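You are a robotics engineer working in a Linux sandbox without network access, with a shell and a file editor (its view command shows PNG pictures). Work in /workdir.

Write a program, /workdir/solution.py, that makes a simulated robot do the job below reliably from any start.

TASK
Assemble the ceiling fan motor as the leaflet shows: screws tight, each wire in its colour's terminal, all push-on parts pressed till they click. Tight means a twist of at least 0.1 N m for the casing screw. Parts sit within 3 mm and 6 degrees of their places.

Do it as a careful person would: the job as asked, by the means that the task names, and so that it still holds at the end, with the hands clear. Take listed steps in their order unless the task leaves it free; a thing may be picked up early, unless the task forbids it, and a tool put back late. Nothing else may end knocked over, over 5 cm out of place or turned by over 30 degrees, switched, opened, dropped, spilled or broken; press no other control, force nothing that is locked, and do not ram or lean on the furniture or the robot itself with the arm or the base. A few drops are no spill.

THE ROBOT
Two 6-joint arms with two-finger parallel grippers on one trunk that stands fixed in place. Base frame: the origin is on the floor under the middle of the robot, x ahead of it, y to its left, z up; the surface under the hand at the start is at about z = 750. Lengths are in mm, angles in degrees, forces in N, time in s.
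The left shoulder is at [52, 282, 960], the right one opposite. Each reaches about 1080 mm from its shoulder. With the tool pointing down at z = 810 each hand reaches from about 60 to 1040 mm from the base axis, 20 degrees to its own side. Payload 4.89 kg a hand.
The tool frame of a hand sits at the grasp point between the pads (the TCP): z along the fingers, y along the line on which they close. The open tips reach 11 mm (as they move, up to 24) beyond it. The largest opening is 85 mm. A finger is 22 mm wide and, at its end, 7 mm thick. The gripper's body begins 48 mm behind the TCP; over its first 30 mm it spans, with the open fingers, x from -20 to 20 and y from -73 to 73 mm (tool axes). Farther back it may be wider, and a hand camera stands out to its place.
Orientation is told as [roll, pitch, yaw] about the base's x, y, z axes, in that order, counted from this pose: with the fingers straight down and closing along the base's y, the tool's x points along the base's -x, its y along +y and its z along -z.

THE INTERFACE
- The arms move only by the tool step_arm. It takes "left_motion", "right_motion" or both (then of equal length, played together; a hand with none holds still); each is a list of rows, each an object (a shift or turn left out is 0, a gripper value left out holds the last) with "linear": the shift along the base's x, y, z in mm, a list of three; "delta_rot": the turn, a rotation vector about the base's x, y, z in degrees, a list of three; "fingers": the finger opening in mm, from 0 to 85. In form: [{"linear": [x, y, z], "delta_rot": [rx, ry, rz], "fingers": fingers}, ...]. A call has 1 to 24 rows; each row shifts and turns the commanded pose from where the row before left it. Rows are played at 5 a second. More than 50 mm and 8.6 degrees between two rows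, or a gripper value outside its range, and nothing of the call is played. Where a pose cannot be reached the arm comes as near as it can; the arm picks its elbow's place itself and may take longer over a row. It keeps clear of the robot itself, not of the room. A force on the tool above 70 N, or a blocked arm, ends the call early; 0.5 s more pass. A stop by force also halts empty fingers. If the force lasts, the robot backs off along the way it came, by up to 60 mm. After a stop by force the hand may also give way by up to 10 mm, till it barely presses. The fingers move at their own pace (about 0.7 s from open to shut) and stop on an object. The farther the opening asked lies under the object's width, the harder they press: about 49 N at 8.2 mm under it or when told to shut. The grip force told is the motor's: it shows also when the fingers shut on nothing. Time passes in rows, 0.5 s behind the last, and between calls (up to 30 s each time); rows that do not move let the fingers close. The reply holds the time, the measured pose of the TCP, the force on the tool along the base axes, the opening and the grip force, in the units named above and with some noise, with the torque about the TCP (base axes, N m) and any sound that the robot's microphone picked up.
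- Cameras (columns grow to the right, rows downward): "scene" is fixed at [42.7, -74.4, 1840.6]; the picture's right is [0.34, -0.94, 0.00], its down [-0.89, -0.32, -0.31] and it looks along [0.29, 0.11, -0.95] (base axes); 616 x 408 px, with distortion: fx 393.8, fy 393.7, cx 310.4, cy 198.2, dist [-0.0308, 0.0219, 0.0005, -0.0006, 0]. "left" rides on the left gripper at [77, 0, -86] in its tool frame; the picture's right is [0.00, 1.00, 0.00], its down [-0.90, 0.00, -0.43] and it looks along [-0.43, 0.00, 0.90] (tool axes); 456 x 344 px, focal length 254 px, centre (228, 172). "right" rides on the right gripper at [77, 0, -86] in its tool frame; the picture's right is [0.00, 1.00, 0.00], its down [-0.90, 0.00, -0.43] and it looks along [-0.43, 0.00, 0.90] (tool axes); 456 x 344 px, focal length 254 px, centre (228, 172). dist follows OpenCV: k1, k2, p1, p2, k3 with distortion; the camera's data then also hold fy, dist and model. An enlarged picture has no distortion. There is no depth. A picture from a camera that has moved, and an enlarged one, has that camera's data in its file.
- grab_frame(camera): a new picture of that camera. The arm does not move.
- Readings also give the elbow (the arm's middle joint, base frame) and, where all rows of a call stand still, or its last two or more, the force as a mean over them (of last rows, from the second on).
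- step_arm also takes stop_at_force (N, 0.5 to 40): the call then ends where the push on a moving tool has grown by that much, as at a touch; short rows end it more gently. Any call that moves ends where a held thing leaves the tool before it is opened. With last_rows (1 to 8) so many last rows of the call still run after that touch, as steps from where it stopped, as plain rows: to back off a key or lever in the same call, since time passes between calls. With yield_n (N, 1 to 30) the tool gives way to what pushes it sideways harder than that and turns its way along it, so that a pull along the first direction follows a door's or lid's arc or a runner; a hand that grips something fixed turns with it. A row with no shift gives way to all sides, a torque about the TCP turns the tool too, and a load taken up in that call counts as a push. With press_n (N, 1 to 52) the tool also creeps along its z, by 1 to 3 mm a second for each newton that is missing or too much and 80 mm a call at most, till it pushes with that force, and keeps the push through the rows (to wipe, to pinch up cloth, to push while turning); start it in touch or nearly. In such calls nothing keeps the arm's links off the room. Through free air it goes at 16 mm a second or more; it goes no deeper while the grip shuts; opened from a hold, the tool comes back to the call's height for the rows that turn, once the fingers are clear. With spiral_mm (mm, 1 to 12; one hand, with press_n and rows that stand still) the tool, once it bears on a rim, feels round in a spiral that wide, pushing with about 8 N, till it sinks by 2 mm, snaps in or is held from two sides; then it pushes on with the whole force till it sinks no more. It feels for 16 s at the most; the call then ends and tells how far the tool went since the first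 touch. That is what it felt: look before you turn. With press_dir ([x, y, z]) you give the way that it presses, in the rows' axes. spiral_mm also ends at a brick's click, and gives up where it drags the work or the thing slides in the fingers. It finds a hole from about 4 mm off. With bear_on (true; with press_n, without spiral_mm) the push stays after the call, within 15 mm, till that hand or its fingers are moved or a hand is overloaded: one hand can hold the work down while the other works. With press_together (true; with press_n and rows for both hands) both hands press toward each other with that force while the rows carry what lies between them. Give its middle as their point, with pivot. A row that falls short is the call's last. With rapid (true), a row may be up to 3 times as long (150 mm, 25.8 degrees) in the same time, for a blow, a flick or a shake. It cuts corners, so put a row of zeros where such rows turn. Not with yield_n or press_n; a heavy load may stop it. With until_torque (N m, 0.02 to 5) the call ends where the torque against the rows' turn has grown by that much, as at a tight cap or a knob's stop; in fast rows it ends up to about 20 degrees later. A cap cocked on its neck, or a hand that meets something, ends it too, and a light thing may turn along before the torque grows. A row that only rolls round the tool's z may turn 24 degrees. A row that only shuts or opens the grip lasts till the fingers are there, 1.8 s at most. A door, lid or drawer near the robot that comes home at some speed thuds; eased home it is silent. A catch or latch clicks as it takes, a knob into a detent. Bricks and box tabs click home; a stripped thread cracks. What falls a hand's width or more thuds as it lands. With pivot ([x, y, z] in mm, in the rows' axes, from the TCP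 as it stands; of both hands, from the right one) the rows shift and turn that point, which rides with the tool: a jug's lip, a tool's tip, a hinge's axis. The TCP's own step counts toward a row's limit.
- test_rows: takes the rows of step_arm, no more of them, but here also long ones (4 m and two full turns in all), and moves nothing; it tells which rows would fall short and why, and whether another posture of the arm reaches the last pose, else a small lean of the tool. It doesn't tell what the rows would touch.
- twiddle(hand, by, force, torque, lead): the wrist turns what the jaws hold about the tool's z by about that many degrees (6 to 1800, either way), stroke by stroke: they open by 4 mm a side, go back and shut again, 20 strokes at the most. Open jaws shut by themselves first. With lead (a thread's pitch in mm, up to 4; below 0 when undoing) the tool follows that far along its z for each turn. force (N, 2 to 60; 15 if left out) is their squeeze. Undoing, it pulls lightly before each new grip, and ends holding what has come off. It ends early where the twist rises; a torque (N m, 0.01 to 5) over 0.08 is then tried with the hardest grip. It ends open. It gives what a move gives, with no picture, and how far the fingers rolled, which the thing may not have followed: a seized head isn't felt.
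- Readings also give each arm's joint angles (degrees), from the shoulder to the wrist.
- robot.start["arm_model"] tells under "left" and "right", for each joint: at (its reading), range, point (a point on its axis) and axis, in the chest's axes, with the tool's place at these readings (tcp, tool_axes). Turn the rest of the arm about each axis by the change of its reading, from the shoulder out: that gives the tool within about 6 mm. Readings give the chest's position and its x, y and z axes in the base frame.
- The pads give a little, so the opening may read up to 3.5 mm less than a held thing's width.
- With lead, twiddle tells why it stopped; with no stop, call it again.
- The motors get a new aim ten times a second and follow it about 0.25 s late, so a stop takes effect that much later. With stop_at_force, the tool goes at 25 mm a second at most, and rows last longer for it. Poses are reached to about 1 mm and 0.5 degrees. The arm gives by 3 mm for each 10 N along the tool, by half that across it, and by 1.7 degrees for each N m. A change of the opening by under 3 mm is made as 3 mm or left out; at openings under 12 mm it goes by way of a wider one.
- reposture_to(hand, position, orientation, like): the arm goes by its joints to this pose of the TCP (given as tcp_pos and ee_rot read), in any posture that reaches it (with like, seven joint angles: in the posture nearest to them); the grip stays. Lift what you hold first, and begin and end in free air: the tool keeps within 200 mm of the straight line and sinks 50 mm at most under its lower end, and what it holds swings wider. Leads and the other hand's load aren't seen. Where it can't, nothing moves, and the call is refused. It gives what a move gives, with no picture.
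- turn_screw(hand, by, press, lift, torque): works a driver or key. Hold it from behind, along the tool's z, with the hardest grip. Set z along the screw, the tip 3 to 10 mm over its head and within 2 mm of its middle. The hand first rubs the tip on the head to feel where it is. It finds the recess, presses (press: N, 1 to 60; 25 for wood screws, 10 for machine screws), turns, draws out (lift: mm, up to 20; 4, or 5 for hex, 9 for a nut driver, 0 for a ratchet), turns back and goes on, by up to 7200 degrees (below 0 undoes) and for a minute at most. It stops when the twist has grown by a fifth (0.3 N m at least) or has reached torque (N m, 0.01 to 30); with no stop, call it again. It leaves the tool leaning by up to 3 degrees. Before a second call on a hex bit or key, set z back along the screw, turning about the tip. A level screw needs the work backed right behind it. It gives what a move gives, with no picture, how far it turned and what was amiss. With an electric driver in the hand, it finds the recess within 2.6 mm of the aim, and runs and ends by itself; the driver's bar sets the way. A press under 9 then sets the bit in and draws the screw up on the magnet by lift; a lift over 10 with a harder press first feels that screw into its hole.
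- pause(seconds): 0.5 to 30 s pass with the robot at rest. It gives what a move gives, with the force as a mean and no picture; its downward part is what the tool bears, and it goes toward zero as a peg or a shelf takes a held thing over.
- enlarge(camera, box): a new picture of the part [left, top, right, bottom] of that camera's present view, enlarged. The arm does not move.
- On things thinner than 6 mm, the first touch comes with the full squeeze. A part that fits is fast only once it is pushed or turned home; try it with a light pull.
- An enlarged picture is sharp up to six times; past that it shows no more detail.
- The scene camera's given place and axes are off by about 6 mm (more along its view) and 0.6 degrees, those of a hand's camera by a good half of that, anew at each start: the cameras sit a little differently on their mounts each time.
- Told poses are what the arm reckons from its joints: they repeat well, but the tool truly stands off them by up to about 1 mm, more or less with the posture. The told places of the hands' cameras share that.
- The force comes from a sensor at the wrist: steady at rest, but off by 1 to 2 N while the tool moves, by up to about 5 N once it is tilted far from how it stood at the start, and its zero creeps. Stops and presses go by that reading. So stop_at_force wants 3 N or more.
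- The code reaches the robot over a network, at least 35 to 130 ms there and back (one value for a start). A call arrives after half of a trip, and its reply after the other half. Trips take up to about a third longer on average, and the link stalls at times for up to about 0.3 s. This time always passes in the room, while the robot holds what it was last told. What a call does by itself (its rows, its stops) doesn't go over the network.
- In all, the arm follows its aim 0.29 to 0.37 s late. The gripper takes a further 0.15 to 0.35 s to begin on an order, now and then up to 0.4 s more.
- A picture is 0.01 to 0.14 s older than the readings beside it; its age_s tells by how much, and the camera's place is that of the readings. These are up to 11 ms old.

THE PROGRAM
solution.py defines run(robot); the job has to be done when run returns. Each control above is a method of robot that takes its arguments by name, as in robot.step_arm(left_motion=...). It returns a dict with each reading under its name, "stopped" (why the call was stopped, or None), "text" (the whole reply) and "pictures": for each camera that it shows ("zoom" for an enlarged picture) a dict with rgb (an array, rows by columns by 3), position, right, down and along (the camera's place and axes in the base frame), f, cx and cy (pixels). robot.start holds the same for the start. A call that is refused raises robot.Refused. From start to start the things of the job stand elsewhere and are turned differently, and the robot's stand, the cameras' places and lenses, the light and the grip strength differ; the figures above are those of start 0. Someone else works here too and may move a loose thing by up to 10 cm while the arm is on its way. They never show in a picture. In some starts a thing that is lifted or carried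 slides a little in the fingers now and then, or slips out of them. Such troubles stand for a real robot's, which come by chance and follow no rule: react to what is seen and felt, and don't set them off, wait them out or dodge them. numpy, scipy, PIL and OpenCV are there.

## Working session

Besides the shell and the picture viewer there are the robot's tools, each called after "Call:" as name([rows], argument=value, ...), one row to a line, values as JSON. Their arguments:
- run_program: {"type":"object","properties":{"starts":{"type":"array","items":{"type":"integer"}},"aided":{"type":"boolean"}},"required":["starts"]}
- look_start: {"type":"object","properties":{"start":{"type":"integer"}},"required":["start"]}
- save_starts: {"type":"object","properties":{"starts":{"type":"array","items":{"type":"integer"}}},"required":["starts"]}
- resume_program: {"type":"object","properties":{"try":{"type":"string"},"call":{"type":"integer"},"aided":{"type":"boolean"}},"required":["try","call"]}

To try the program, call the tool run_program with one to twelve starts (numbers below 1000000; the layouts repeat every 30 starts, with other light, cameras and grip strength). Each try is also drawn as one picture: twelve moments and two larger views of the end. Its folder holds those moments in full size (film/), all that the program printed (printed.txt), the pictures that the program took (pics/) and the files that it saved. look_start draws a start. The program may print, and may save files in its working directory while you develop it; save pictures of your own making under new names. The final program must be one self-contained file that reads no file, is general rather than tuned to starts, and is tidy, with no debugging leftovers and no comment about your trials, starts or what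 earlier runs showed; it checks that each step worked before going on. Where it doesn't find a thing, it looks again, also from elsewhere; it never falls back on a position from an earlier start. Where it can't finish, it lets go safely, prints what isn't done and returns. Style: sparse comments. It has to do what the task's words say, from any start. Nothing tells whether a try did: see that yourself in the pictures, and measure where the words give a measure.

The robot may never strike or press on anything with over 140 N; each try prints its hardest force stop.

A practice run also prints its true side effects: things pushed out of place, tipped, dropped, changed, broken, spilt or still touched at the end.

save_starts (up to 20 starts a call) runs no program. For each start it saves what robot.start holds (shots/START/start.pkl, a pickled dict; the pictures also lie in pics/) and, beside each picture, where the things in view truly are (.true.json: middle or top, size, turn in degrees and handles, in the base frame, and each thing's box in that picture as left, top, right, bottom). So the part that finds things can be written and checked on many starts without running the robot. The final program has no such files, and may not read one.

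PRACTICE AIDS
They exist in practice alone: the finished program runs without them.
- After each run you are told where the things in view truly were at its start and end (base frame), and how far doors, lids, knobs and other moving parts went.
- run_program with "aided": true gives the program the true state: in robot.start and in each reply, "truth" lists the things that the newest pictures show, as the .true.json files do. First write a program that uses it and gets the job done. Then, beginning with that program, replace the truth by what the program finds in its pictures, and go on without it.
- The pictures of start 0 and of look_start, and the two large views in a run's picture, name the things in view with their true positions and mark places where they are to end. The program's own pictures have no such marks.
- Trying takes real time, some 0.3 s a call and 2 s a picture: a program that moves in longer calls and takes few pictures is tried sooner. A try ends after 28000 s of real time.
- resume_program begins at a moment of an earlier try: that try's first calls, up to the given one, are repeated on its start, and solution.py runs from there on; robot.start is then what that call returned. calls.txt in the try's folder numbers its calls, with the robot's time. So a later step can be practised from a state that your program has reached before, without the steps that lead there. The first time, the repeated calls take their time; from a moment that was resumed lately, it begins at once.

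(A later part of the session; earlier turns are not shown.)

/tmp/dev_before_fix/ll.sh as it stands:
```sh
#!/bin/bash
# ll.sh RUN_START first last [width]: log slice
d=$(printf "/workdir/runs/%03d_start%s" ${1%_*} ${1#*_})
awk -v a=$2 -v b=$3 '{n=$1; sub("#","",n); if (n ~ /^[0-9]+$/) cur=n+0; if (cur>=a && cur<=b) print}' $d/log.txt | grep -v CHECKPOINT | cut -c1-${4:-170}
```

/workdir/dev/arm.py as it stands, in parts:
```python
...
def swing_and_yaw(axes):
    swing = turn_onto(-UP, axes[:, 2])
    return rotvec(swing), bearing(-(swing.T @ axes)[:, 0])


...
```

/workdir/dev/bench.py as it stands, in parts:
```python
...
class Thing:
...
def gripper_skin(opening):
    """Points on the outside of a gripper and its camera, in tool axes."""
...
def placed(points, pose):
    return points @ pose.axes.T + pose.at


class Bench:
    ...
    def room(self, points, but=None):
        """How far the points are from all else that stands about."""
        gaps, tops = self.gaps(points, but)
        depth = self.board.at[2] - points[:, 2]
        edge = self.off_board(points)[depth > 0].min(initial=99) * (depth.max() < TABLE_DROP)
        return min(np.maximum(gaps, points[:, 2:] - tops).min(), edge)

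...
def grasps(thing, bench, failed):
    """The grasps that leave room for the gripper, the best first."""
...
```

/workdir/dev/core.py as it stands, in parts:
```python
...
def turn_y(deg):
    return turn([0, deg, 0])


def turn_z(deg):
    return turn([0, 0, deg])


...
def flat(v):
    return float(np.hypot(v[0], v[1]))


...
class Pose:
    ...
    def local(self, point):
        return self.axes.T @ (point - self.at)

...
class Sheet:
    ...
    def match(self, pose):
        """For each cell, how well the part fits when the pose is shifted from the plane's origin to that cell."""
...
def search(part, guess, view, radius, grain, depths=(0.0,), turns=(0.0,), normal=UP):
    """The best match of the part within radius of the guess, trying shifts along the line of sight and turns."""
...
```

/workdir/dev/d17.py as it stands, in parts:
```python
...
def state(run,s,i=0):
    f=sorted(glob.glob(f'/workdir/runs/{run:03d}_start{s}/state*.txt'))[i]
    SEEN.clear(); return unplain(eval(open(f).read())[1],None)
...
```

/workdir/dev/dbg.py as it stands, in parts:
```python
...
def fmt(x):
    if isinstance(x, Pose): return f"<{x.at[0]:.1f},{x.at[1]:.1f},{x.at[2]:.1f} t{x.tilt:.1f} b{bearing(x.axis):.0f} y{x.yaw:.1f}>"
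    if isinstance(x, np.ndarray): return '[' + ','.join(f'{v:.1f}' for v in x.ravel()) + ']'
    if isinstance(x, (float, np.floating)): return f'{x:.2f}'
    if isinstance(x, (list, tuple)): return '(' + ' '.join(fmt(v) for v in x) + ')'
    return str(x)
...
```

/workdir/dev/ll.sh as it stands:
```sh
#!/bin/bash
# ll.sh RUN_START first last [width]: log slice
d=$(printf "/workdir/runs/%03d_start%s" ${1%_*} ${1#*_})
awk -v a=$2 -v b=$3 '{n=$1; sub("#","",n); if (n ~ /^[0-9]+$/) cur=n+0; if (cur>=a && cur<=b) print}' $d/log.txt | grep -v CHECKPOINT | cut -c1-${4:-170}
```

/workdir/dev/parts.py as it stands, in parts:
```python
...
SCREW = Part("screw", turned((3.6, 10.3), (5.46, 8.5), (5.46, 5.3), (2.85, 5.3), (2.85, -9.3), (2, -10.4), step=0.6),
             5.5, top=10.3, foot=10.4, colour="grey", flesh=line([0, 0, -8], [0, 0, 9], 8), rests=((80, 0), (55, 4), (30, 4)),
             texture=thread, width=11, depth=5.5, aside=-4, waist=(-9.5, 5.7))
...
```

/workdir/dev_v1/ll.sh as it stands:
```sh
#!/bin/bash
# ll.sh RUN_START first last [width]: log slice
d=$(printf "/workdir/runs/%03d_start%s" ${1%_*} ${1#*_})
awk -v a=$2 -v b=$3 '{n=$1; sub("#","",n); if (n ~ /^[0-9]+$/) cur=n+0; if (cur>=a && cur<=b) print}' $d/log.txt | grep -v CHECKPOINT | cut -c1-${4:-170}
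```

View /workdir/m.png

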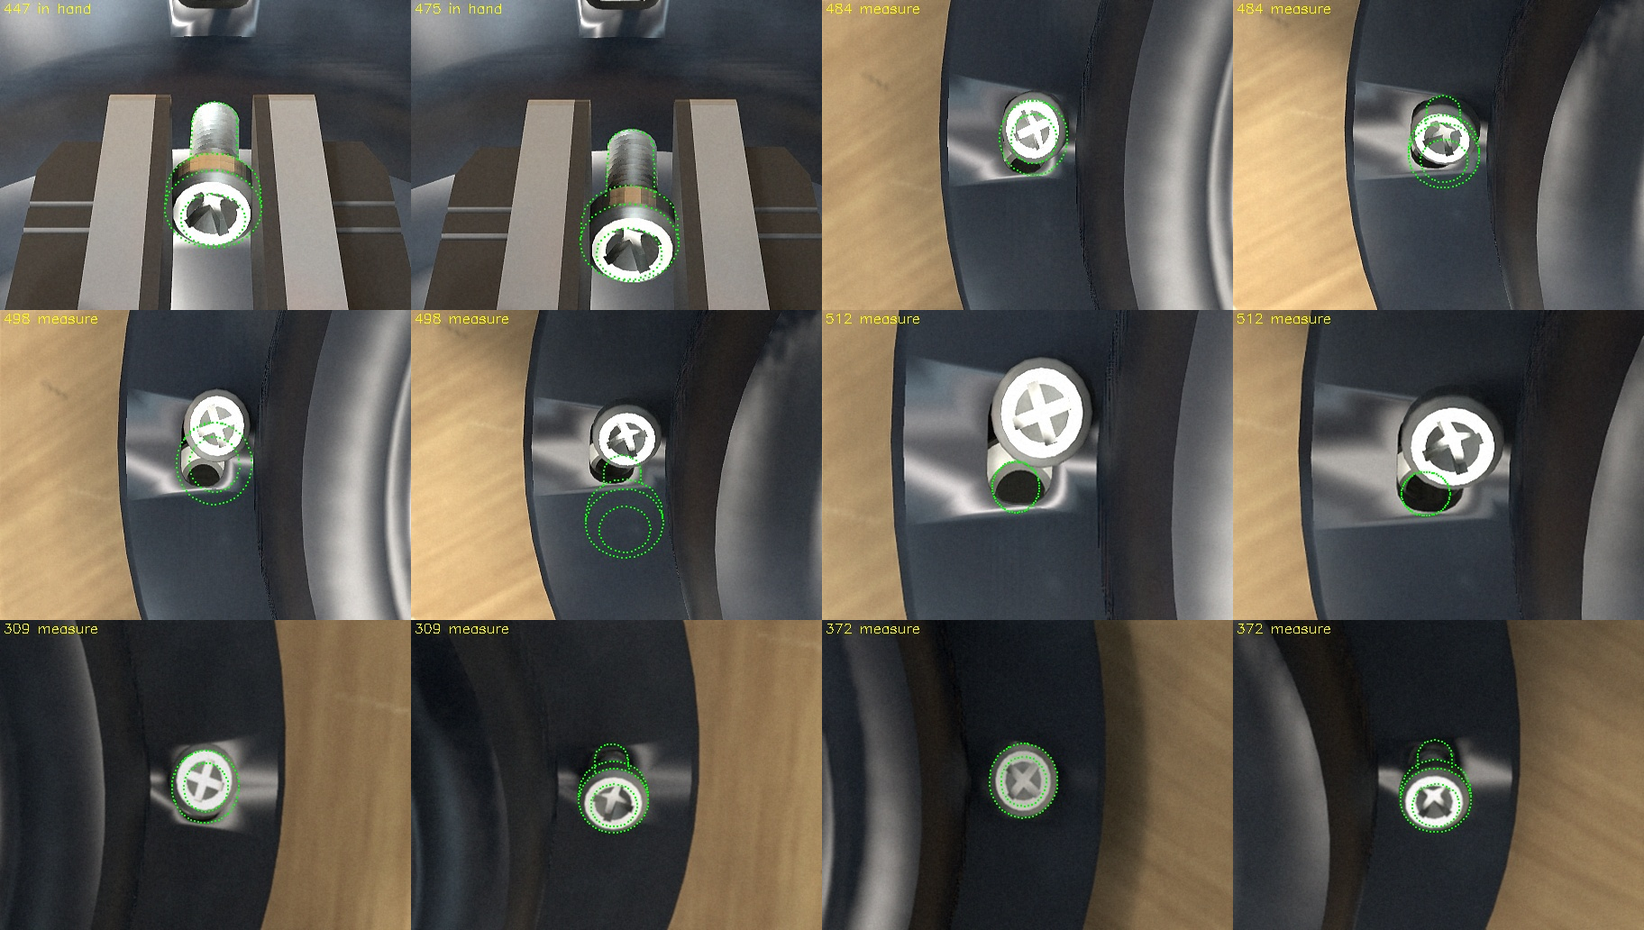

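```bash
cd /workdir && dev/ll.sh 36_46 276 303 190 | grep -v "test "; dev/ll.sh 36_41 308 341 190 | grep -v "test "; dev/ll.sh 36_69 290 302 190; dev/ll.sh 36_44 318 332 190 | grep -v "test "; cat dev/t19.py dev/d17.py dev/x9.py
```

```text
  276 L10  p[429.0,359.3,1441.0] r[-0.1,0.1,0.0] F[-0.2,-0.2,-1.1] op85.3 g0 
  278 R24  f=85 p[417.0,-109.4,850.9] r[-0.2,-0.1,0.1] F[-0.1,0.6,0.2] op85.3 g0 
  279 R1  p[417.1,-109.5,851.1] r[-0.1,-0.1,0.1] F[-0.2,0.3,0.2] op85.3 g0 
  281 R6  f=85 p[352.5,-110.7,835.9] r[-0.1,-0.1,0.1] F[0.5,-0.2,0.7] op85.3 g0 
#282 t430 inspect screw right <341.8,-116.9,754.7 t79.0 b-71 y-69.6> 0.75
#283 t430 pick screw right <334.5,-113.4,775.4 t180.0 b0 y154.2> 21.79 33.79 136.60
  284 R5  f=34 p[334.7,-112.9,801.0] r[0.2,-0.1,-25.7] F[0.4,0.3,1.0] op33.8 g0 
  285 R2  p[334.6,-113.9,794.2] r[0.0,0.3,-25.7] F[0.1,0.4,1.1] op33.8 g0 
  286 R2  p[334.5,-112.8,794.2] r[0.2,-0.1,-26.2] F[0.3,0.1,0.5] op33.8 g0 
  287 R10 stop_at_force=4 p[334.1,-113.6,776.7] r[0.2,-0.1,-25.7] F[0.0,0.0,0.4] op33.8 g0 
  288 R1  f=0 p[334.4,-114.1,779.8] r[0.1,0.2,-25.7] F[-0.3,-0.1,8.2] op0.0 g36 
  289 R1  p[334.5,-114.0,779.8] r[0.1,0.2,-25.7] F[-0.5,-0.1,8.2] op0.0 g36 
  290 R1  f=34 p[334.4,-114.1,780.1] r[0.0,0.1,-25.7] F[0.2,0.1,0.0] op33.8 g0 
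  291 R1  p[334.7,-112.9,790.4] r[0.1,0.1,-25.7] F[0.1,-0.1,0.0] op33.8 g0 
#291 t446 TROUBLE Trouble('the fingers missed the screw')
  293 R2  p[334.0,-113.2,836.3] r[0.1,0.1,-25.7] F[0.1,0.2,-0.2] op33.8 g0 
  294 R15  f=85 p[652.1,-57.6,881.3] r[-0.4,-0.3,-89.3] F[-0.1,0.3,-0.1] op85.3 g0 
  296 R5  f=85 p[651.0,7.6,875.9] r[0.1,0.1,-89.8] F[-0.1,0.2,0.2] op85.3 g0 
#297 t454 measure screw hole <651.5,10.5,792.5 t0.0 b0 y0.3> <651.7,10.5,793.9 t1.5 b86 y0.3> 0.71
  299 R1  p[650.9,7.1,916.0] r[0.1,0.1,-89.8] F[0.9,0.5,0.3] op85.3 g0 
  300 R17  f=85 p[409.8,-117.2,843.3] r[0.3,-0.1,-0.3] F[1.0,0.1,0.3] op85.3 g0 
  302 R6  f=85 p[345.2,-116.8,828.5] r[-0.2,0.0,0.2] F[0.1,0.2,0.5] op85.3 g0 
#303 t461 inspect screw right <348.2,-109.2,754.1 t79.8 b-6 y-4.8> 0.85
#303 t461 TROUBLE Trouble('there is no way to grip the screw')
  308 R16  f=85 p[421.5,-255.8,855.5] r[0.0,0.3,0.0] F[-0.3,0.0,-0.7] op85.1 g0 
  310 R6  f=85 p[356.1,-254.7,838.8] r[-0.2,-0.2,0.0] F[-0.4,-1.4,-0.6] op85.1 g0 
#311 t475 inspect screw right <344.6,-244.1,753.5 t82.8 b-64 y-59.4> 0.58
#312 t475 pick screw right <338.6,-244.0,775.2 t180.0 b0 y-179.9> 23.12 35.12 117.83
  313 R3  f=35 p[338.6,-243.6,793.7] r[0.1,0.0,0.0] F[-0.3,-0.2,-0.7] op35.3 g0 
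  314 R2  p[338.9,-243.6,791.4] r[0.1,0.0,0.0] F[-0.3,-0.4,-0.6] op35.3 g0 
  315 R2  p[338.9,-243.5,792.3] r[0.1,0.0,0.0] F[-0.2,-0.6,-1.5] op35.3 g0 
  316 R9 stop_at_force=4 p[338.6,-243.6,775.8] r[0.1,0.0,0.0] F[0.3,-0.2,-0.5] op35.3 g0 
  317 R1  f=0 p[338.7,-243.4,778.7] r[0.3,-0.3,0.0] F[-0.8,-0.8,-1.2] op0.0 g31 stops so far: 1, the hardest at 140 N stopped in row 1 (right hand): the force on the tool passed its limit at
  318 R1  p[338.4,-243.6,777.4] r[0.1,0.0,0.0] F[-2.1,-0.1,6.5] op0.0 g32 stops so far: 1, the hardest at 140 N
  319 R1  f=35 p[338.4,-243.6,777.5] r[0.0,0.0,0.0] F[-0.4,-0.7,-0.3] op34.7 g0 stops so far: 1, the hardest at 140 N
  320 R1  p[338.7,-243.6,791.0] r[0.0,0.0,0.0] F[0.0,-0.8,-1.7] op34.7 g0 stops so far: 1, the hardest at 140 N
#320 t491 TROUBLE Trouble('the fingers missed the screw')
  322 R1  p[339.3,-243.6,835.0] r[0.1,-0.1,0.0] F[-0.3,-0.8,-1.4] op34.7 g0 stops so far: 1, the hardest at 140 N
  323 R17  f=85 p[578.8,68.8,881.1] r[0.0,0.1,30.2] F[-0.4,-0.8,-0.7] op85.1 g0 stops so far: 1, the hardest at 140 N
  325 R5  f=85 p[524.1,35.9,874.8] r[0.0,0.1,30.1] F[0.6,-0.5,-0.6] op85.1 g0 stops so far: 1, the hardest at 140 N
#326 t498 measure screw hole <520.9,34.3,792.3 t0.0 b0 y0.0> <520.8,33.8,792.9 t1.4 b-146 y0.0> 0.71
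  328 R1  p[524.2,35.5,914.7] r[0.0,0.1,30.1] F[-0.7,-0.8,-1.7] op85.1 g0 stops so far: 1, the hardest at 140 N
  329 R16  f=85 p[412.6,-243.1,842.8] r[-0.2,0.0,-0.2] F[-0.3,0.0,-0.2] op85.1 g0 stops so far: 1, the hardest at 140 N
  331 R6  f=85 p[347.5,-244.0,825.9] r[0.3,-0.2,-0.2] F[-0.2,-0.2,-0.4] op85.1 g0 stops so far: 1, the hardest at 140 N
#332 t505 inspect screw right <354.7,-255.9,745.1 t4.2 b139 y0.0> 0.65
  333 R9  f=85 p[468.3,-243.3,1039.3] r[0.0,14.2,0.0] F[-0.3,-0.5,-1.0] op85.1 g0 stops so far: 1, the hardest at 140 N
#336 t510 spot screw (([-206.0,-214.0] 0.56) ([-222.0,-92.0] 0.39) ([-222.0,-74.0] 0.36) ([-221.0,16.0] 0.35) ([-201.0,46.0] 0.22))
  338 R10  f=85 p[425.6,-254.7,862.0] r[-0.1,0.0,-0.1] F[0.2,-0.9,-0.6] op85.1 g0 stops so far: 1, the hardest at 140 N
  340 R6  f=85 p[360.8,-254.5,844.9] r[0.0,-0.1,0.4] F[0.4,-0.6,-0.8] op85.1 g0 stops so far: 1, the hardest at 140 N
#341 t518 inspect screw right <354.6,-255.8,745.6 t2.4 b175 y0.0> 0.67
#341 t518 TROUBLE Trouble('there is no way to grip the screw')
  290 L1  p[563.3,9.6,878.0] r[-0.1,-0.2,-0.2] F[0.4,0.0,-0.6] op21.6 g0 
#290 t472 STEP 7 screw
  292 L2  p[563.5,9.4,928.8] r[-0.1,-0.2,-0.2] F[0.3,-0.1,-0.6] op21.6 g0 
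  293 L16  f=85 p[650.8,-58.2,881.4] r[0.0,0.2,-89.6] F[-0.2,0.2,-0.1] op85.2 g0 
  295 L5  f=85 p[651.1,6.2,876.2] r[0.1,0.0,-90.1] F[0.1,-0.5,-0.5] op85.2 g0 
#296 t480 measure screw hole <651.0,9.4,792.7 t0.0 b0 y0.1> <651.4,9.6,793.3 t1.7 b104 y0.1> 0.73
  298 L1  p[651.2,5.8,915.3] r[0.1,0.0,-90.1] F[0.6,0.0,-0.6] op85.2 g0 
  299 L17  f=85 p[424.8,120.8,855.7] r[-0.1,-0.2,-0.3] F[0.8,-0.4,-0.2] op85.2 g0 
  301 L6  f=85 p[359.2,119.8,838.9] r[0.1,0.3,0.2] F[0.6,-0.1,0.2] op85.2 g0 
#302 t488 inspect screw left <355.3,118.2,760.1 t31.2 b53 y36.8> 0.73
#302 t488 TROUBLE Trouble('there is no way to grip the screw')
  318 L1  p[501.0,-37.1,915.2] r[0.0,-0.4,89.9] F[0.2,0.1,-1.2] op85.1 g0 
  319 L17  f=85 p[342.3,-26.1,850.5] r[0.2,0.1,0.0] F[0.2,0.4,-0.4] op85.1 g0 
  321 L6  f=85 p[277.6,-27.0,834.5] r[-0.2,0.1,0.0] F[0.0,-0.6,-0.2] op85.1 g0 
#322 t513 inspect screw left <275.3,-24.0,765.8 t80.4 b103 y97.9> 0.69
#323 t513 pick screw left <277.3,-33.2,787.0 t180.0 b0 y102.7> 5.70 12.50 161.14
  324 L10  f=12 p[277.6,-33.6,840.0] r[-0.2,0.1,-77.3] F[0.2,0.0,-0.9] op12.0 g0 
  325 L4  p[276.9,-33.1,804.9] r[0.1,-0.3,-77.1] F[0.2,0.2,-1.0] op12.0 g0 
  326 L2  p[277.3,-33.3,804.7] r[0.1,0.4,-77.7] F[0.1,-0.1,-0.8] op12.0 g0 
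  327 L11 stop_at_force=4 p[277.9,-33.8,789.3] r[-0.2,0.0,-77.2] F[0.3,0.0,0.0] op12.0 g0 TOUCH
  328 L1  f=0 p[277.9,-34.0,791.9] r[0.2,-0.3,-77.2] F[0.1,0.6,6.0] op0.0 g40 
  329 L1  p[277.9,-34.1,791.9] r[0.2,-0.3,-77.2] F[0.4,0.4,5.8] op0.0 g40 
  330 L1  f=12 p[277.9,-34.1,792.2] r[0.1,-0.3,-77.2] F[0.2,-0.2,-1.2] op12.7 g0 
  331 L1  p[277.0,-32.5,802.0] r[-0.2,0.0,-77.1] F[0.4,-0.4,-1.0] op12.7 g0 
#331 t531 TROUBLE Trouble('the fingers missed the screw')
exec(open('/workdir/dev/d17.py').read())
import time
def show(s,part,pose,n=4):
    j=state(32,s); th=Thing(part,pose)
    j.bench.things=[t for t in j.bench.things if flat(t.middle-th.middle)>15]+[th]
    t=time.time(); G=grasps(th,j.bench,[])
    print(s,part.name,len(G),round(time.time()-t,1))
    for lean in (0,-30,-45):
        for g in [g for g in G if g.lean==lean][:n if not lean else 1]:
            print('   ',fmt(g.hand.at),round(swing_and_yaw(g.hand.axes)[1]),g.lean,round(g.cost),g.final,g.grounded,round(g.opening),round(j.bench.room(placed(gripper_skin(g.opening),g.hand),th),1))
print(len(gripper_skin(30)))
show(17,SPACER,Pose([188,381,761.4],turn_z(40)@turn_y(90)))
show(18,SPACER,Pose([196,335,758.5]))
show(13,SPACER,Pose([296,137,763],turn_y(-36)))
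show(15,ROTOR,Pose([642,-232,782],turn_y(8)))
for s in (10,):
    j=state(32,s)
    for p in PARTS:
        if j.leads[p]: show(s,p,j.leads[p][0].pose,1)
# survey views of a run: loads pics + state
import pickle,glob,cv2,sys,json
exec(open('/workdir/dev/util.py').read())
for f in ('core','parts','arm','setup','bench'): exec(open(f'/workdir/dev/{f}.py').read())
def runpics(run,s):
    d=f'/workdir/runs/{run:03d}_start{s}'; out=[]
    for f in sorted(glob.glob(d+'/pics/*.png'),key=lambda f:int(f.split('/')[-1].split('_')[0])):
        if f.split('/')[-1].startswith('000'): continue
        p=json.load(open(f[:-4]+'.json')); p['file']=f; out.append(p)
    return out
exec(open('/workdir/dev/dbg.py').read().replace("open('log.txt', 'w', buffering=1)","None"))
class Fitter: pass
def state(run,s,i=0):
    f=sorted(glob.glob(f'/workdir/runs/{run:03d}_start{s}/state*.txt'))[i]
    SEEN.clear(); return unplain(eval(open(f).read())[1],None)
def survey(run,s):
    j=state(run,s); P=runpics(run,s); views=[]
    for i,p in enumerate(P[:40]):
        if round(p['f'])==254 and i>0 and round(P[i+1]['f'])>400 and len(views)<12:
            arm=j.left if 'left' in p['file'] else j.right
            for q in P[i:i+3]:
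                q['rgb']=np.array(Image.open(q['file']).convert('RGB')); views.append(View(q,arm.mount,arm.offset))
    return j,views
def shot(f):
    d=pickle.load(open(f,'rb')); vs=[]
    for q in d['views']:
        rgb=cv2.imdecode(q['rgb'],1)
        v=View(dict(rgb=rgb,position=q['eye'],right=q['axes'][:,0],down=q['axes'][:,1],along=q['axes'][:,2],f=q['f'],cx=q['centre'][0]+.5,cy=q['centre'][1]+.5)); vs.append(v)
    d['views']=vs; d['pose']=d['pose'] and Pose(*d['pose']); d['file']=f
    return d
def shots(pattern,what,part):
    import re,os
    for lg in sorted(glob.glob(f'/workdir/runs/{pattern}/log.txt')):
        for l in open(lg):
            m=re.match(rf'#(\d+) t\d+ ({what}) ({part})',l)
            f=m and os.path.dirname(lg)+f'/d{int(m[1]):04d}.pkl'
            if m and os.path.exists(f): yield shot(f)
def draw(view,shape,pose,im=None):
    im=np.clip(view.rgb,0,255).astype(np.uint8).copy() if im is None else im
    for u,w in view.project(pose.edges(shape(pose.local(view.eye)))[:,:3]):
        x,y=int(round(u)),int(round(w))
        if 0<=x<im.shape[1]-1 and 0<=y<im.shape[0]-1: im[y:y+2,x:x+2]=(0,255,0)
    return im
def sheet(ims,cols=4,sc=1.0):
    w,h=int(457*sc),int(345*sc); M=Image.new('RGB',(w*cols,h*((len(ims)+cols-1)//cols)))
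    for k,i in enumerate(ims): M.paste(Image.fromarray(i).resize((w,h),Image.LANCZOS),((k%cols)*w,(k//cols)*h))
    M.save('/workdir/m.png')


def run(robot):
    j = Fitter(Spy(robot))
    plan = {11: [SCREW] * 3, 13: [SPACER], 14: [CAPACITOR, SPACER], 15: [ROTOR], 17: [SPACER, CAPACITOR], 18: [SPACER, CAP, STATOR],
            19: [HOLDER, SCREW, SCREW, SCREW]}[which(robot)]
    j.persist(j.settle_in)
    def trial(part):
        arm = j.hold_upright(part)
        j.park(j.other(arm))
        j.travel(arm, Pose(j.casing.at + 170 * UP, tool()), rest=1)
        j.look_in_hand(arm)
        note('HELD', part.name, arm.carried)
        j.lay_down(arm)
        j.leads[part].pop(0)
    for part in plan:
        try:
            note('STEP', part.name)
            j.persist(trial, part)
        except Exception as e:
            note('FAILED', part.name, repr(e), trace=not isinstance(e, (Stuck, Trouble)))
    note('DONE')
    j.withdraw()
```

```bash
cd /workdir && dev/ll.sh 36_44 478 492 230 | grep -v "test "; dev/ll.sh 36_61 404 418 230 | grep -v "test "; grep -l "passed its limit" runs/*/log.txt | head -30; grep -h -B1 "passed its limit" runs/0[23]*/log.txt | cut -c1-200 | head -40
```

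```text
#478 t776 spot screw (([-174.0,204.0] 0.37) ([-224.0,144.0] 0.35) ([-220.0,278.0] 0.34) ([-222.0,-27.0] 0.32) ([-148.0,167.0] 0.32))
  480 L12  f=85 p[306.2,162.7,854.5] r[0.1,0.2,0.0] F[0.1,0.3,-0.8] op85.1 g0 
  482 L6  f=85 p[242.0,163.0,838.3] r[0.0,-0.1,0.0] F[-0.1,0.0,-0.8] op85.1 g0 
#483 t785 inspect screw left <231.0,166.8,766.2 t80.3 b-32 y-30.8> 0.79
#484 t785 pick screw left <223.0,171.8,787.0 t180.0 b0 y148.0> 5.70 17.70 1.07
  485 L5  f=18 p[223.2,171.7,805.6] r[0.0,-0.2,-32.0] F[0.1,0.4,-0.9] op18.1 g0 
  486 L12 stop_at_force=4 p[223.0,171.8,786.5] r[0.0,0.3,-32.0] F[0.0,0.4,-2.9] op18.4 g1 TOUCH
  487 L1  f=0 p[223.5,171.4,787.9] r[0.0,0.1,-32.0] F[2.3,-1.0,0.9] op13.1 g2 stops so far: 1, the hardest at 91 N stopped in row 1 (left hand): the force on the tool passed its limit at 91 N (the readings are from after the stop)
  488 L1  p[223.4,171.6,786.2] r[0.0,0.0,-32.0] F[0.2,-0.1,-0.3] op4.8 g46 stops so far: 1, the hardest at 91 N
  489 L5  p[223.3,171.8,811.3] r[0.0,0.0,-32.0] F[0.0,0.1,-1.3] op4.8 g47 stops so far: 1, the hardest at 91 N
  490 L11  p[453.3,186.0,905.4] r[0.1,-35.2,-90.2] F[-0.2,0.3,-1.6] op4.8 g46 stops so far: 1, the hardest at 91 N
#491 t802 in hand screw <-9.0,-0.0,20.0 t99.7 b-180 y1.2> <-8.8,-0.0,19.7 t99.9 b-180 y1.2> 0.84
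#491 t802 handover <453.3,167.5,894.4 t44.9 b-90 y-88.9> <449.2,146.9,915.0 t135.1 b90 y179.5>
  492 R16  f=23 p[447.8,133.2,929.3] r[44.9,0.0,0.1] F[-1.6,-0.9,1.9] op22.8 g0 stops so far: 1, the hardest at 91 N
  404 L15  p[429.2,359.3,1440.2] r[-0.1,0.1,0.1] F[-1.8,-0.5,0.4] op16.6 g0 
  406 R12  p[369.6,87.1,867.5] r[-0.4,-0.3,-59.7] F[0.5,0.8,0.1] op10.9 g44 
#407 t678 in hand screw <-3.7,-0.8,29.0 t179.5 b-139 y-8.1> <-4.1,-0.9,28.5 t179.7 b-154 y-38.7> 0.83
  408 R2  p[369.2,88.8,867.5] r[0.1,-0.5,-59.7] F[-0.1,0.8,0.2] op10.9 g44 
  409 R2  p[369.3,88.9,867.5] r[-0.4,-0.3,-60.2] F[0.1,0.5,-0.2] op10.9 g44 
  410 R22 stop_at_force=8 p[370.1,88.6,825.5] r[0.2,0.0,-59.7] F[-0.4,0.2,1.2] op10.9 g44 
#410 t686 insert 0.82 [369.2,88.6,825.4]
#410 t686 let go 0.82 0
  411 R1  f=19 p[370.3,88.7,825.4] r[0.4,0.0,-59.7] F[-0.6,0.1,0.5] op16.3 g1 stops so far: 1, the hardest at 70 N stopped in row 1 (right hand): the force on the tool passed its limit at 70 N (the readings are from after the stop
  413 R1  p[370.0,88.1,859.5] r[0.4,0.0,-59.7] F[-0.4,0.4,-0.5] op11.5 g0 stops so far: 1, the hardest at 70 N
  414 R15  f=85 p[429.4,118.8,885.2] r[-0.2,-0.2,29.9] F[-0.5,-0.8,0.8] op84.8 g0 stops so far: 1, the hardest at 70 N
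  416 R5  f=85 p[373.0,85.9,875.0] r[0.1,0.2,29.8] F[-0.1,0.7,0.7] op84.8 g0 stops so far: 1, the hardest at 70 N
#417 t695 measure screw <370.4,84.4,796.9 t0.0 b0 y0.1> <371.5,84.7,796.8 t0.5 b65 y0.1> 0.72
#417 t695 STEP 9 screw
runs/018_start2/log.txt
runs/018_start8/log.txt
runs/028_start6/log.txt
runs/036_start41/log.txt
runs/036_start44/log.txt
runs/036_start61/log.txt
  320 L11 stop_at_force=4 p[193.2,168.2,773.0] r[-0.1,-0.1,-0.1] F[0.3,0.4,0.4] op35.3 g0 TOUCH
  321 L1  f=0 p[192.2,168.9,774.6] r[0.2,0.4,-0.1] F[-1.3,2.6,-2.5] op21.1 g48 stops so far: 1, the hardest at 114 N stopped in row 1 (left hand): the force on the tool passed its limit at 114 N (the 
--
  316 R9 stop_at_force=4 p[338.6,-243.6,775.8] r[0.1,0.0,0.0] F[0.3,-0.2,-0.5] op35.3 g0 
  317 R1  f=0 p[338.7,-243.4,778.7] r[0.3,-0.3,0.0] F[-0.8,-0.8,-1.2] op0.0 g31 stops so far: 1, the hardest at 140 N stopped in row 1 (right hand): the force on the tool passed its limit at 140 N (th
--
  486 L12 stop_at_force=4 p[223.0,171.8,786.5] r[0.0,0.3,-32.0] F[0.0,0.4,-2.9] op18.4 g1 TOUCH
  487 L1  f=0 p[223.5,171.4,787.9] r[0.0,0.1,-32.0] F[2.3,-1.0,0.9] op13.1 g2 stops so far: 1, the hardest at 91 N stopped in row 1 (left hand): the force on the tool passed its limit at 91 N (the rea
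--
#410 t686 let go 0.82 0
  411 R1  f=19 p[370.3,88.7,825.4] r[0.4,0.0,-59.7] F[-0.6,0.1,0.5] op16.3 g1 stops so far: 1, the hardest at 70 N stopped in row 1 (right hand): the force on the tool passed its limit at 70 N (the re
```

```bash
cd /workdir && cat > dev/t20.py <<'EOF'
import re,glob
for lg in sorted(glob.glob('/workdir/runs/0[23]*/log.txt')):
    L=open(lg).read().split('\n')
    for i,l in enumerate(L):
        m=re.match(r'#(\d+) t\d+ pick screw (\w+) <([-\d.]+),([-\d.]+),([-\d.]+) t([\d.]+) b\S+ y([-\d.]+)> ([\d.]+) ([\d.]+) ([\d.]+)',l)
        if not m or float(m[5])>800: continue
        ins=next((re.search(r'<([-\d.]+),([-\d.]+),([-\d.]+) t([\d.]+) b([-\d]+)',k) for k in L[i::-1] if 'inspect screw ' in k),None)
        k=next((k for k in range(i+1,min(i+12,len(L))) if ' f=0 ' in L[k]),None)
        if k is None or not ins: continue
        z0=re.search(r'p\[[-\d.]+,[-\d.]+,([\d.]+)',L[k-1])[1]; q=re.search(r'p\[[-\d.]+,[-\d.]+,([\d.]+)\].*F\[(.*?)\] op([\d.]+)',L[k])
        skew=(float(m[7])-float(ins[5])+90)%180-90
        if float(m[8])>6 or float(q[3])<1 or 'limit' in L[k] or float(m[5])<780:
            print(lg.split('/')[3],m[1],'z',ins[3],'t',ins[4],'b',ins[5],'skew %.0f'%skew,'goal',m[5],'w',m[8],'op',m[9],'cost',m[10],'| z',z0,'T' if 'TOUCH' in L[k-1] else '','->',q[1],'op',q[3],'LIMIT' if 'limit' in L[k] else '')
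EOF
python3 dev/t20.py
```

```text
024_start3 311 z 754.2 t 73.8 b 34 skew 0 goal 774.9 w 5.70 op 17.70 cost 1.14 | z 775.3  -> 775.3 op 4.8 
024_start3 356 z 753.8 t 80.6 b -170 skew 0 goal 775.0 w 11.00 op 23.00 cost 100.35 | z 774.9  -> 774.9 op 10.4 
026_start1 283 z 766.0 t 80.2 b 108 skew -0 goal 787.4 w 11.00 op 17.00 cost 119.73 | z 788.7  -> 788.7 op 10.9 
026_start1 400 z 753.9 t 82.7 b 85 skew 90 goal 775.2 w 20.70 op 32.70 cost 127.24 | z 774.9  -> 774.9 op 20.3 
026_start3 272 z 753.8 t 77.6 b 34 skew 0 goal 774.8 w 5.70 op 12.50 cost 8.02 | z 775.0  -> 774.9 op 4.8 
026_start3 360 z 754.0 t 80.2 b -169 skew 0 goal 774.9 w 11.00 op 23.00 cost 100.37 | z 775.7  -> 775.7 op 10.4 
026_start3 379 z 764.7 t 85.1 b -90 skew 0 goal 786.8 w 5.70 op 17.70 cost 2.99 | z 787.1  -> 792.2 op 0.0 
026_start30 345 z 753.4 t 80.6 b 128 skew 25 goal 774.7 w 11.00 op 23.00 cost 130.58 | z 774.7  -> 774.7 op 11.2 
026_start38 318 z 755.1 t 80.0 b 17 skew 0 goal 775.9 w 5.70 op 17.70 cost 0.57 | z 776.0  -> 775.9 op 4.8 
026_start38 362 z 754.0 t 75.9 b -4 skew 0 goal 775.9 w 5.70 op 17.70 cost 0.13 | z 774.2  -> 774.3 op 4.5 
026_start38 415 z 753.9 t 81.2 b -16 skew 0 goal 775.9 w 5.70 op 17.70 cost 0.53 | z 776.3  -> 776.3 op 4.5 
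026_start5 273 z 766.6 t 80.1 b 107 skew 0 goal 788.4 w 11.00 op 23.00 cost 104.62 | z 788.7  -> 788.7 op 10.5 
026_start5 337 z 765.7 t 74.6 b 53 skew -0 goal 788.3 w 5.70 op 17.70 cost 1.75 | z 789.1  -> 791.3 op 0.0 
026_start5 355 z 760.8 t 31.7 b 51 skew 0 goal 788.4 w 11.00 op 23.00 cost 101.71 | z 788.2  -> 788.4 op 10.5 
026_start5 419 z 766.3 t 82.0 b -79 skew 0 goal 788.3 w 5.70 op 17.70 cost 2.63 | z 789.5  -> 792.8 op 0.0 
026_start9 298 z 760.2 t 31.4 b 54 skew -0 goal 787.7 w 11.00 op 23.00 cost 101.79 | z 786.9  -> 786.9 op 10.8 
026_start9 361 z 766.2 t 81.2 b -4 skew -0 goal 787.7 w 11.00 op 23.00 cost 100.15 | z 786.8  -> 786.9 op 10.5 
026_start9 421 z 754.9 t 80.3 b -168 skew -12 goal 775.7 w 11.00 op 23.00 cost 105.40 | z 774.6  -> 774.6 op 11.2 
028_start6 316 z 753.3 t 80.6 b 111 skew 69 goal 774.7 w 23.05 op 35.05 cost 133.84 | z 773.0 T -> 774.6 op 21.1 LIMIT
029_start7 344 z 754.0 t 80.6 b 121 skew 59 goal 775.4 w 22.90 op 34.90 cost 132.62 | z 773.0 T -> 774.1 op 11.2 
032_start10 377 z 765.8 t 84.6 b -88 skew -90 goal 787.2 w 21.57 op 33.57 cost 108.07 | z 786.7  -> 786.7 op 20.9 
032_start14 308 z 765.2 t 80.9 b 102 skew 0 goal 787.2 w 5.70 op 12.50 cost 28.06 | z 789.5 T -> 792.1 op 0.0 
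032_start14 328 z 765.6 t 80.7 b 109 skew 71 goal 787.0 w 23.00 op 35.00 cost 122.22 | z 787.4  -> 787.4 op 21.2 
032_start14 392 z 753.6 t 84.5 b 74 skew -75 goal 775.0 w 22.67 op 34.67 cost 110.76 | z 775.4  -> 775.7 op 21.2 
032_start16 272 z 755.6 t 80.8 b -159 skew -21 goal 775.9 w 16.96 op 28.96 cost 118.33 | z 775.7  -> 775.8 op 11.3 
032_start16 351 z 755.2 t 79.7 b -71 skew 0 goal 776.0 w 5.70 op 12.50 cost 23.74 | z 776.4 T -> 776.6 op 4.8 
035_start11 60 z 751.6 t 80.4 b -65 skew 65 goal 775.7 w 23.05 op 35.05 cost 143.04 | z 775.1  -> 775.2 op 20.9 
035_start11 159 z 754.6 t 81.8 b -96 skew -84 goal 775.8 w 22.20 op 34.20 cost 266.17 | z 776.1  -> 776.2 op 20.4 
035_start19 131 z 768.0 t 78.3 b -67 skew 45 goal 788.1 w 21.72 op 33.72 cost 112.14 | z 788.7  -> 787.8 op 26.9 
035_start19 219 z 755.4 t 79.2 b 71 skew -75 goal 776.0 w 22.94 op 34.94 cost 133.19 | z 775.9  -> 775.9 op 21.1 
035_start19 244 z 754.3 t 81.0 b 105 skew -90 goal 776.1 w 22.05 op 34.05 cost 134.09 | z 775.0  -> 775.8 op 19.9 
035_start19 289 z 775.8 t 77.3 b 94 skew 15 goal 793.1 w 15.32 op 27.32 cost 107.32 | z 793.2  -> 793.3 op 25.7 
035_start19 308 z 776.5 t 76.6 b 93 skew 15 goal 793.8 w 15.33 op 27.33 cost 107.34 | z 793.4  -> 793.5 op 25.7 
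035_start19 327 z 775.9 t 76.2 b 93 skew 15 goal 793.2 w 15.30 op 27.30 cost 107.34 | z 792.2  -> 792.2 op 25.7 
035_start19 346 z 775.5 t 77.1 b 92 skew 15 goal 792.8 w 15.32 op 27.32 cost 107.38 | z 792.4  -> 792.4 op 26.1 
035_start19 364 z 776.4 t 75.9 b 92 skew 15 goal 793.7 w 15.28 op 27.28 cost 107.35 | z 793.4  -> 793.6 op 26.1 
035_start19 382 z 775.9 t 76.3 b 90 skew 15 goal 793.2 w 15.31 op 27.31 cost 107.41 | z 793.6  -> 793.7 op 26.1 
035_start19 413 z 776.2 t 75.0 b 90 skew 15 goal 793.5 w 15.30 op 27.30 cost 107.40 | z 793.3  -> 793.4 op 26.1 
035_start19 432 z 775.8 t 74.2 b 91 skew 14 goal 793.0 w 15.13 op 27.13 cost 107.36 | z 792.3  -> 792.3 op 26.1 
035_start19 450 z 775.9 t 74.9 b 91 skew 15 goal 793.1 w 15.28 op 27.28 cost 107.38 | z 792.6  -> 792.6 op 26.1 
035_start19 469 z 774.9 t 74.7 b 91 skew 15 goal 792.2 w 15.22 op 27.22 cost 107.37 | z 793.2  -> 793.3 op 26.1 
035_start19 488 z 775.3 t 69.4 b 93 skew 15 goal 792.5 w 15.16 op 27.16 cost 107.14 | z 791.6  -> 791.6 op 26.1 
035_start19 507 z 775.9 t 73.6 b 89 skew -15 goal 793.2 w 15.26 op 27.26 cost 107.34 | z 792.7  -> 792.9 op 26.1 
035_start19 526 z 775.4 t 72.0 b 90 skew -16 goal 792.6 w 15.23 op 27.23 cost 107.31 | z 792.6  -> 792.7 op 26.1 
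035_start19 555 z 770.2 t 51.5 b 90 skew -90 goal 788.0 w 22.63 op 34.63 cost 106.26 | z 787.9  -> 787.8 op 26.1 
035_start19 694 z 767.5 t 85.4 b 95 skew 16 goal 788.2 w 15.45 op 27.45 cost 107.37 | z 788.9  -> 788.7 op 25.0 
035_start19 713 z 767.4 t 80.5 b 89 skew -15 goal 788.2 w 15.38 op 27.38 cost 107.45 | z 789.5  -> 789.5 op 25.0 
035_start19 732 z 767.2 t 83.6 b 87 skew -15 goal 788.2 w 15.43 op 27.43 cost 107.43 | z 788.7  -> 788.8 op 25.0 
035_start19 751 z 767.0 t 80.8 b 88 skew -15 goal 788.2 w 15.40 op 27.40 cost 107.44 | z 788.3  -> 788.3 op 25.0 
035_start19 770 z 765.9 t 82.6 b 88 skew -15 goal 788.2 w 15.41 op 27.41 cost 107.47 | z 787.9  -> 788.0 op 10.9 
035_start19 788 z 766.8 t 83.5 b 83 skew -15 goal 788.2 w 15.43 op 27.43 cost 107.32 | z 787.9  -> 788.0 op 10.9 
036_start41 312 z 753.5 t 82.8 b -64 skew 64 goal 775.2 w 23.12 op 35.12 cost 117.83 | z 775.8  -> 778.7 op 0.0 LIMIT
036_start43 322 z 765.9 t 81.5 b -157 skew 75 goal 788.3 w 22.83 op 34.83 cost 117.65 | z 788.3  -> 793.1 op 4.1 
036_start43 405 z 754.1 t 81.6 b -79 skew 79 goal 776.3 w 22.61 op 34.61 cost 116.02 | z 775.8  -> 776.0 op 20.5 
036_start43 799 z 770.3 t 25.8 b 156 skew 15 goal 788.6 w 12.35 op 24.35 cost 254.11 | z 787.7  -> 787.7 op 14.3 
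036_start44 323 z 765.8 t 80.4 b 103 skew -0 goal 787.0 w 5.70 op 12.50 cost 161.14 | z 789.3 T -> 791.9 op 0.0 
036_start44 344 z 765.8 t 80.7 b 105 skew -60 goal 786.8 w 22.95 op 34.95 cost 268.79 | z 788.8  -> 793.0 op 4.0 
036_start44 411 z 753.4 t 83.4 b 72 skew -75 goal 774.8 w 22.81 op 34.81 cost 110.77 | z 774.6  -> 774.6 op 21.3 
036_start44 484 z 766.2 t 80.3 b -32 skew 0 goal 787.0 w 5.70 op 17.70 cost 1.07 | z 786.5 T -> 787.9 op 13.1 LIMIT
036_start45 532 z 766.1 t 80.3 b -175 skew -30 goal 787.1 w 19.21 op 31.21 cost 113.89 | z 786.2  -> 786.2 op 11.3 
036_start46 283 z 754.7 t 79.0 b -71 skew 45 goal 775.4 w 21.79 op 33.79 cost 136.60 | z 776.7  -> 779.8 op 0.0 
036_start47 486 z 754.7 t 78.9 b 146 skew 34 goal 775.2 w 20.07 op 32.07 cost 113.88 | z 775.1  -> 775.1 op 11.2 
036_start48 306 z 765.4 t 80.5 b 160 skew 0 goal 787.3 w 10.46 op 22.46 cost 100.67 | z 786.2  -> 786.3 op 10.3 
036_start48 372 z 765.7 t 80.3 b -166 skew 0 goal 787.3 w 10.42 op 22.42 cost 102.47 | z 786.8  -> 786.9 op 10.8 
036_start49 381 z 754.6 t 79.3 b 70 skew -70 goal 775.2 w 23.12 op 35.12 cost 121.40 | z 775.7  -> 781.9 op 4.0 
036_start49 421 z 754.0 t 82.1 b -65 skew -0 goal 775.4 w 5.70 op 12.50 cost 13.87 | z 774.3 T -> 774.3 op 4.4 
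036_start61 291 z 765.9 t 80.8 b 108 skew 72 goal 787.7 w 22.97 op 34.97 cost 115.63 | z 787.4  -> 787.5 op 21.1 
036_start61 364 z 754.0 t 79.2 b 86 skew -86 goal 775.8 w 22.36 op 34.36 cost 124.24 | z 776.9  -> 777.0 op 20.5 
```

```bash
cd /workdir && dev/ll.sh 36_46 280 284 250; dev/ll.sh 36_46 302 304 250; cat > dev/t19.py <<'EOF'
exec(open('/workdir/dev/d17.py').read())
import time
def show(s,part,pose,n=4,run=36):
    j=state(run,s,-1); th=Thing(part,pose)
    j.bench.things=[t for t in j.bench.things if flat(t.middle-th.middle)>15]+[th]
    print([(t.part.name,fmt(t.pose)) for t in j.bench.things if flat(t.middle-th.middle)<90], fmt(j.bench.board), fmt(j.bench.board.local(th.middle)))
    t=time.time(); G=grasps(th,j.bench,[])
    print(s,part.name,len(G),round(time.time()-t,1))
    for lean in (0,-30,-45):
        for g in [g for g in G if g.lean==lean][:n if not lean else 1]:
            print('   ',fmt(g.hand.at),round(swing_and_yaw(g.hand.axes)[1]),g.lean,round(g.cost),g.final,g.grounded,round(g.opening),round(j.bench.room(placed(gripper_skin(g.opening),g.hand),th),1))
def P(x,y,z,t,b): return Pose([x,y,z],turn_z(b)@turn_y(t))
if __name__=='__main__':
    show(46,SCREW,P(341.8,-116.9,754.7,79,-71))
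    show(46,SCREW,P(348.2,-109.2,754.1,79.8,-6))
    show(41,SCREW,P(344.6,-244.1,753.5,82.8,-64))
    show(69,SCREW,P(355.3,118.2,760.1,31.2,53))
    show(44,SCREW,P(275.3,-24.0,765.8,80.4,103))
EOF
python3 dev/t19.py
```

```text
  281 R6  f=85 p[352.5,-110.7,835.9] r[-0.1,-0.1,0.1] F[0.5,-0.2,0.7] op85.3 g0 
#282 t430 inspect screw right <341.8,-116.9,754.7 t79.0 b-71 y-69.6> 0.75
#283 t430 pick screw right <334.5,-113.4,775.4 t180.0 b0 y154.2> 21.79 33.79 136.60
  284 R5  f=34 p[334.7,-112.9,801.0] r[0.2,-0.1,-25.7] F[0.4,0.3,1.0] op33.8 g0 
  302 R6  f=85 p[345.2,-116.8,828.5] r[-0.2,0.0,0.2] F[0.1,0.2,0.5] op85.3 g0 
#303 t461 inspect screw right <348.2,-109.2,754.1 t79.8 b-6 y-4.8> 0.85
#303 t461 TROUBLE Trouble('there is no way to grip the screw')
[('terminal holder', '<405.5,-64.4,780.5 t0.0 b0 y10.0>'), ('screw', '<341.8,-116.9,754.7 t79.0 b-71 y-71.0>')] <563.8,10.0,762.5 t0.0 b0 y0.0> [-222.1,-126.8,-7.8]
46 screw 218 1.1
    [338.8,-108.1,775.6] -71 0 26 True True 12 3.0
    [338.8,-108.1,775.6] 109 0 28 True True 12 3.0
    [337.8,-116.9,775.3] 0 0 115 False False 35 10.1
    [339.8,-116.9,775.3] 0 0 116 False False 35 8.1
    [344.3,-116.7,777.6] 4 -30 111 False False 35 10.3
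    [347.0,-116.5,776.1] 4 -45 115 False False 35 9.1
[('terminal holder', '<405.5,-64.4,780.5 t0.0 b0 y10.0>'), ('screw', '<348.2,-109.2,754.1 t79.8 b-6 y-6.0>')] <563.8,10.0,762.5 t0.0 b0 y0.0> [-215.7,-119.2,-8.4]
46 screw 98 0.7
    [338.9,-108.2,775.6] -6 0 6 True True 18 7.2
    [338.9,-108.2,775.6] -6 0 11 True True 12 7.5
    [340.2,-109.2,775.6] 0 0 114 False False 25 7.7
    [342.2,-109.2,775.6] 0 0 118 False False 25 5.7
    [346.8,-109.2,777.9] 0 -30 106 False False 25 10.0
    [349.6,-109.2,776.3] 0 -45 120 False False 25 5.8
[('screw', '<344.6,-244.1,753.5 t82.8 b-64 y-64.0>')] <563.6,-40.1,762.3 t0.0 b0 y0.1> [-219.3,-203.6,-8.8]
41 screw 156 0.8
    [338.6,-244.1,775.2] 0 0 118 False False 35 9.3
    [336.6,-244.1,775.2] 0 0 120 False False 35 11.3
    [336.6,-243.5,775.2] -4 0 120 False False 35 9.5
    [340.6,-244.1,775.2] 0 0 121 False False 35 7.3
    [347.1,-244.1,777.4] 0 -30 112 False False 35 9.3
    [347.8,-244.1,775.9] 0 -45 118 False False 35 10.1
[('stop collar', '<414.1,158.8,772.7 t0.0 b0 y0.0>'), ('screw', '<425.1,109.8,762.7 t80.0 b-13 y-13.3>'), ('screw', '<355.3,118.2,760.1 t31.2 b53 y53.0>')] <563.2,9.7,762.7 t0.0 b0 y0.1> [-207.8,108.8,-2.7]
69 screw 22 0.3
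    [349.9,118.2,779.5] 0 -30 123 False False 30 6.0
    [356.6,118.2,777.9] 0 -45 129 False False 30 4.0
[('screw', '<275.3,-24.0,765.8 t80.4 b103 y103.0>')] <413.7,-40.1,762.0 t0.0 b0 y0.3> [-138.3,16.7,3.8]
44 screw 142 2.0
    [279.3,-24.2,786.8] -2 0 121 False False 35 7.0
    [279.3,-24.0,786.8] 0 0 121 False False 35 6.9
    [281.3,-24.3,786.8] -2 0 122 False False 35 7.1
    [281.3,-24.0,786.8] 0 0 124 False False 35 6.3
    [283.8,-24.0,789.1] 0 -30 132 False False 35 3.6
```

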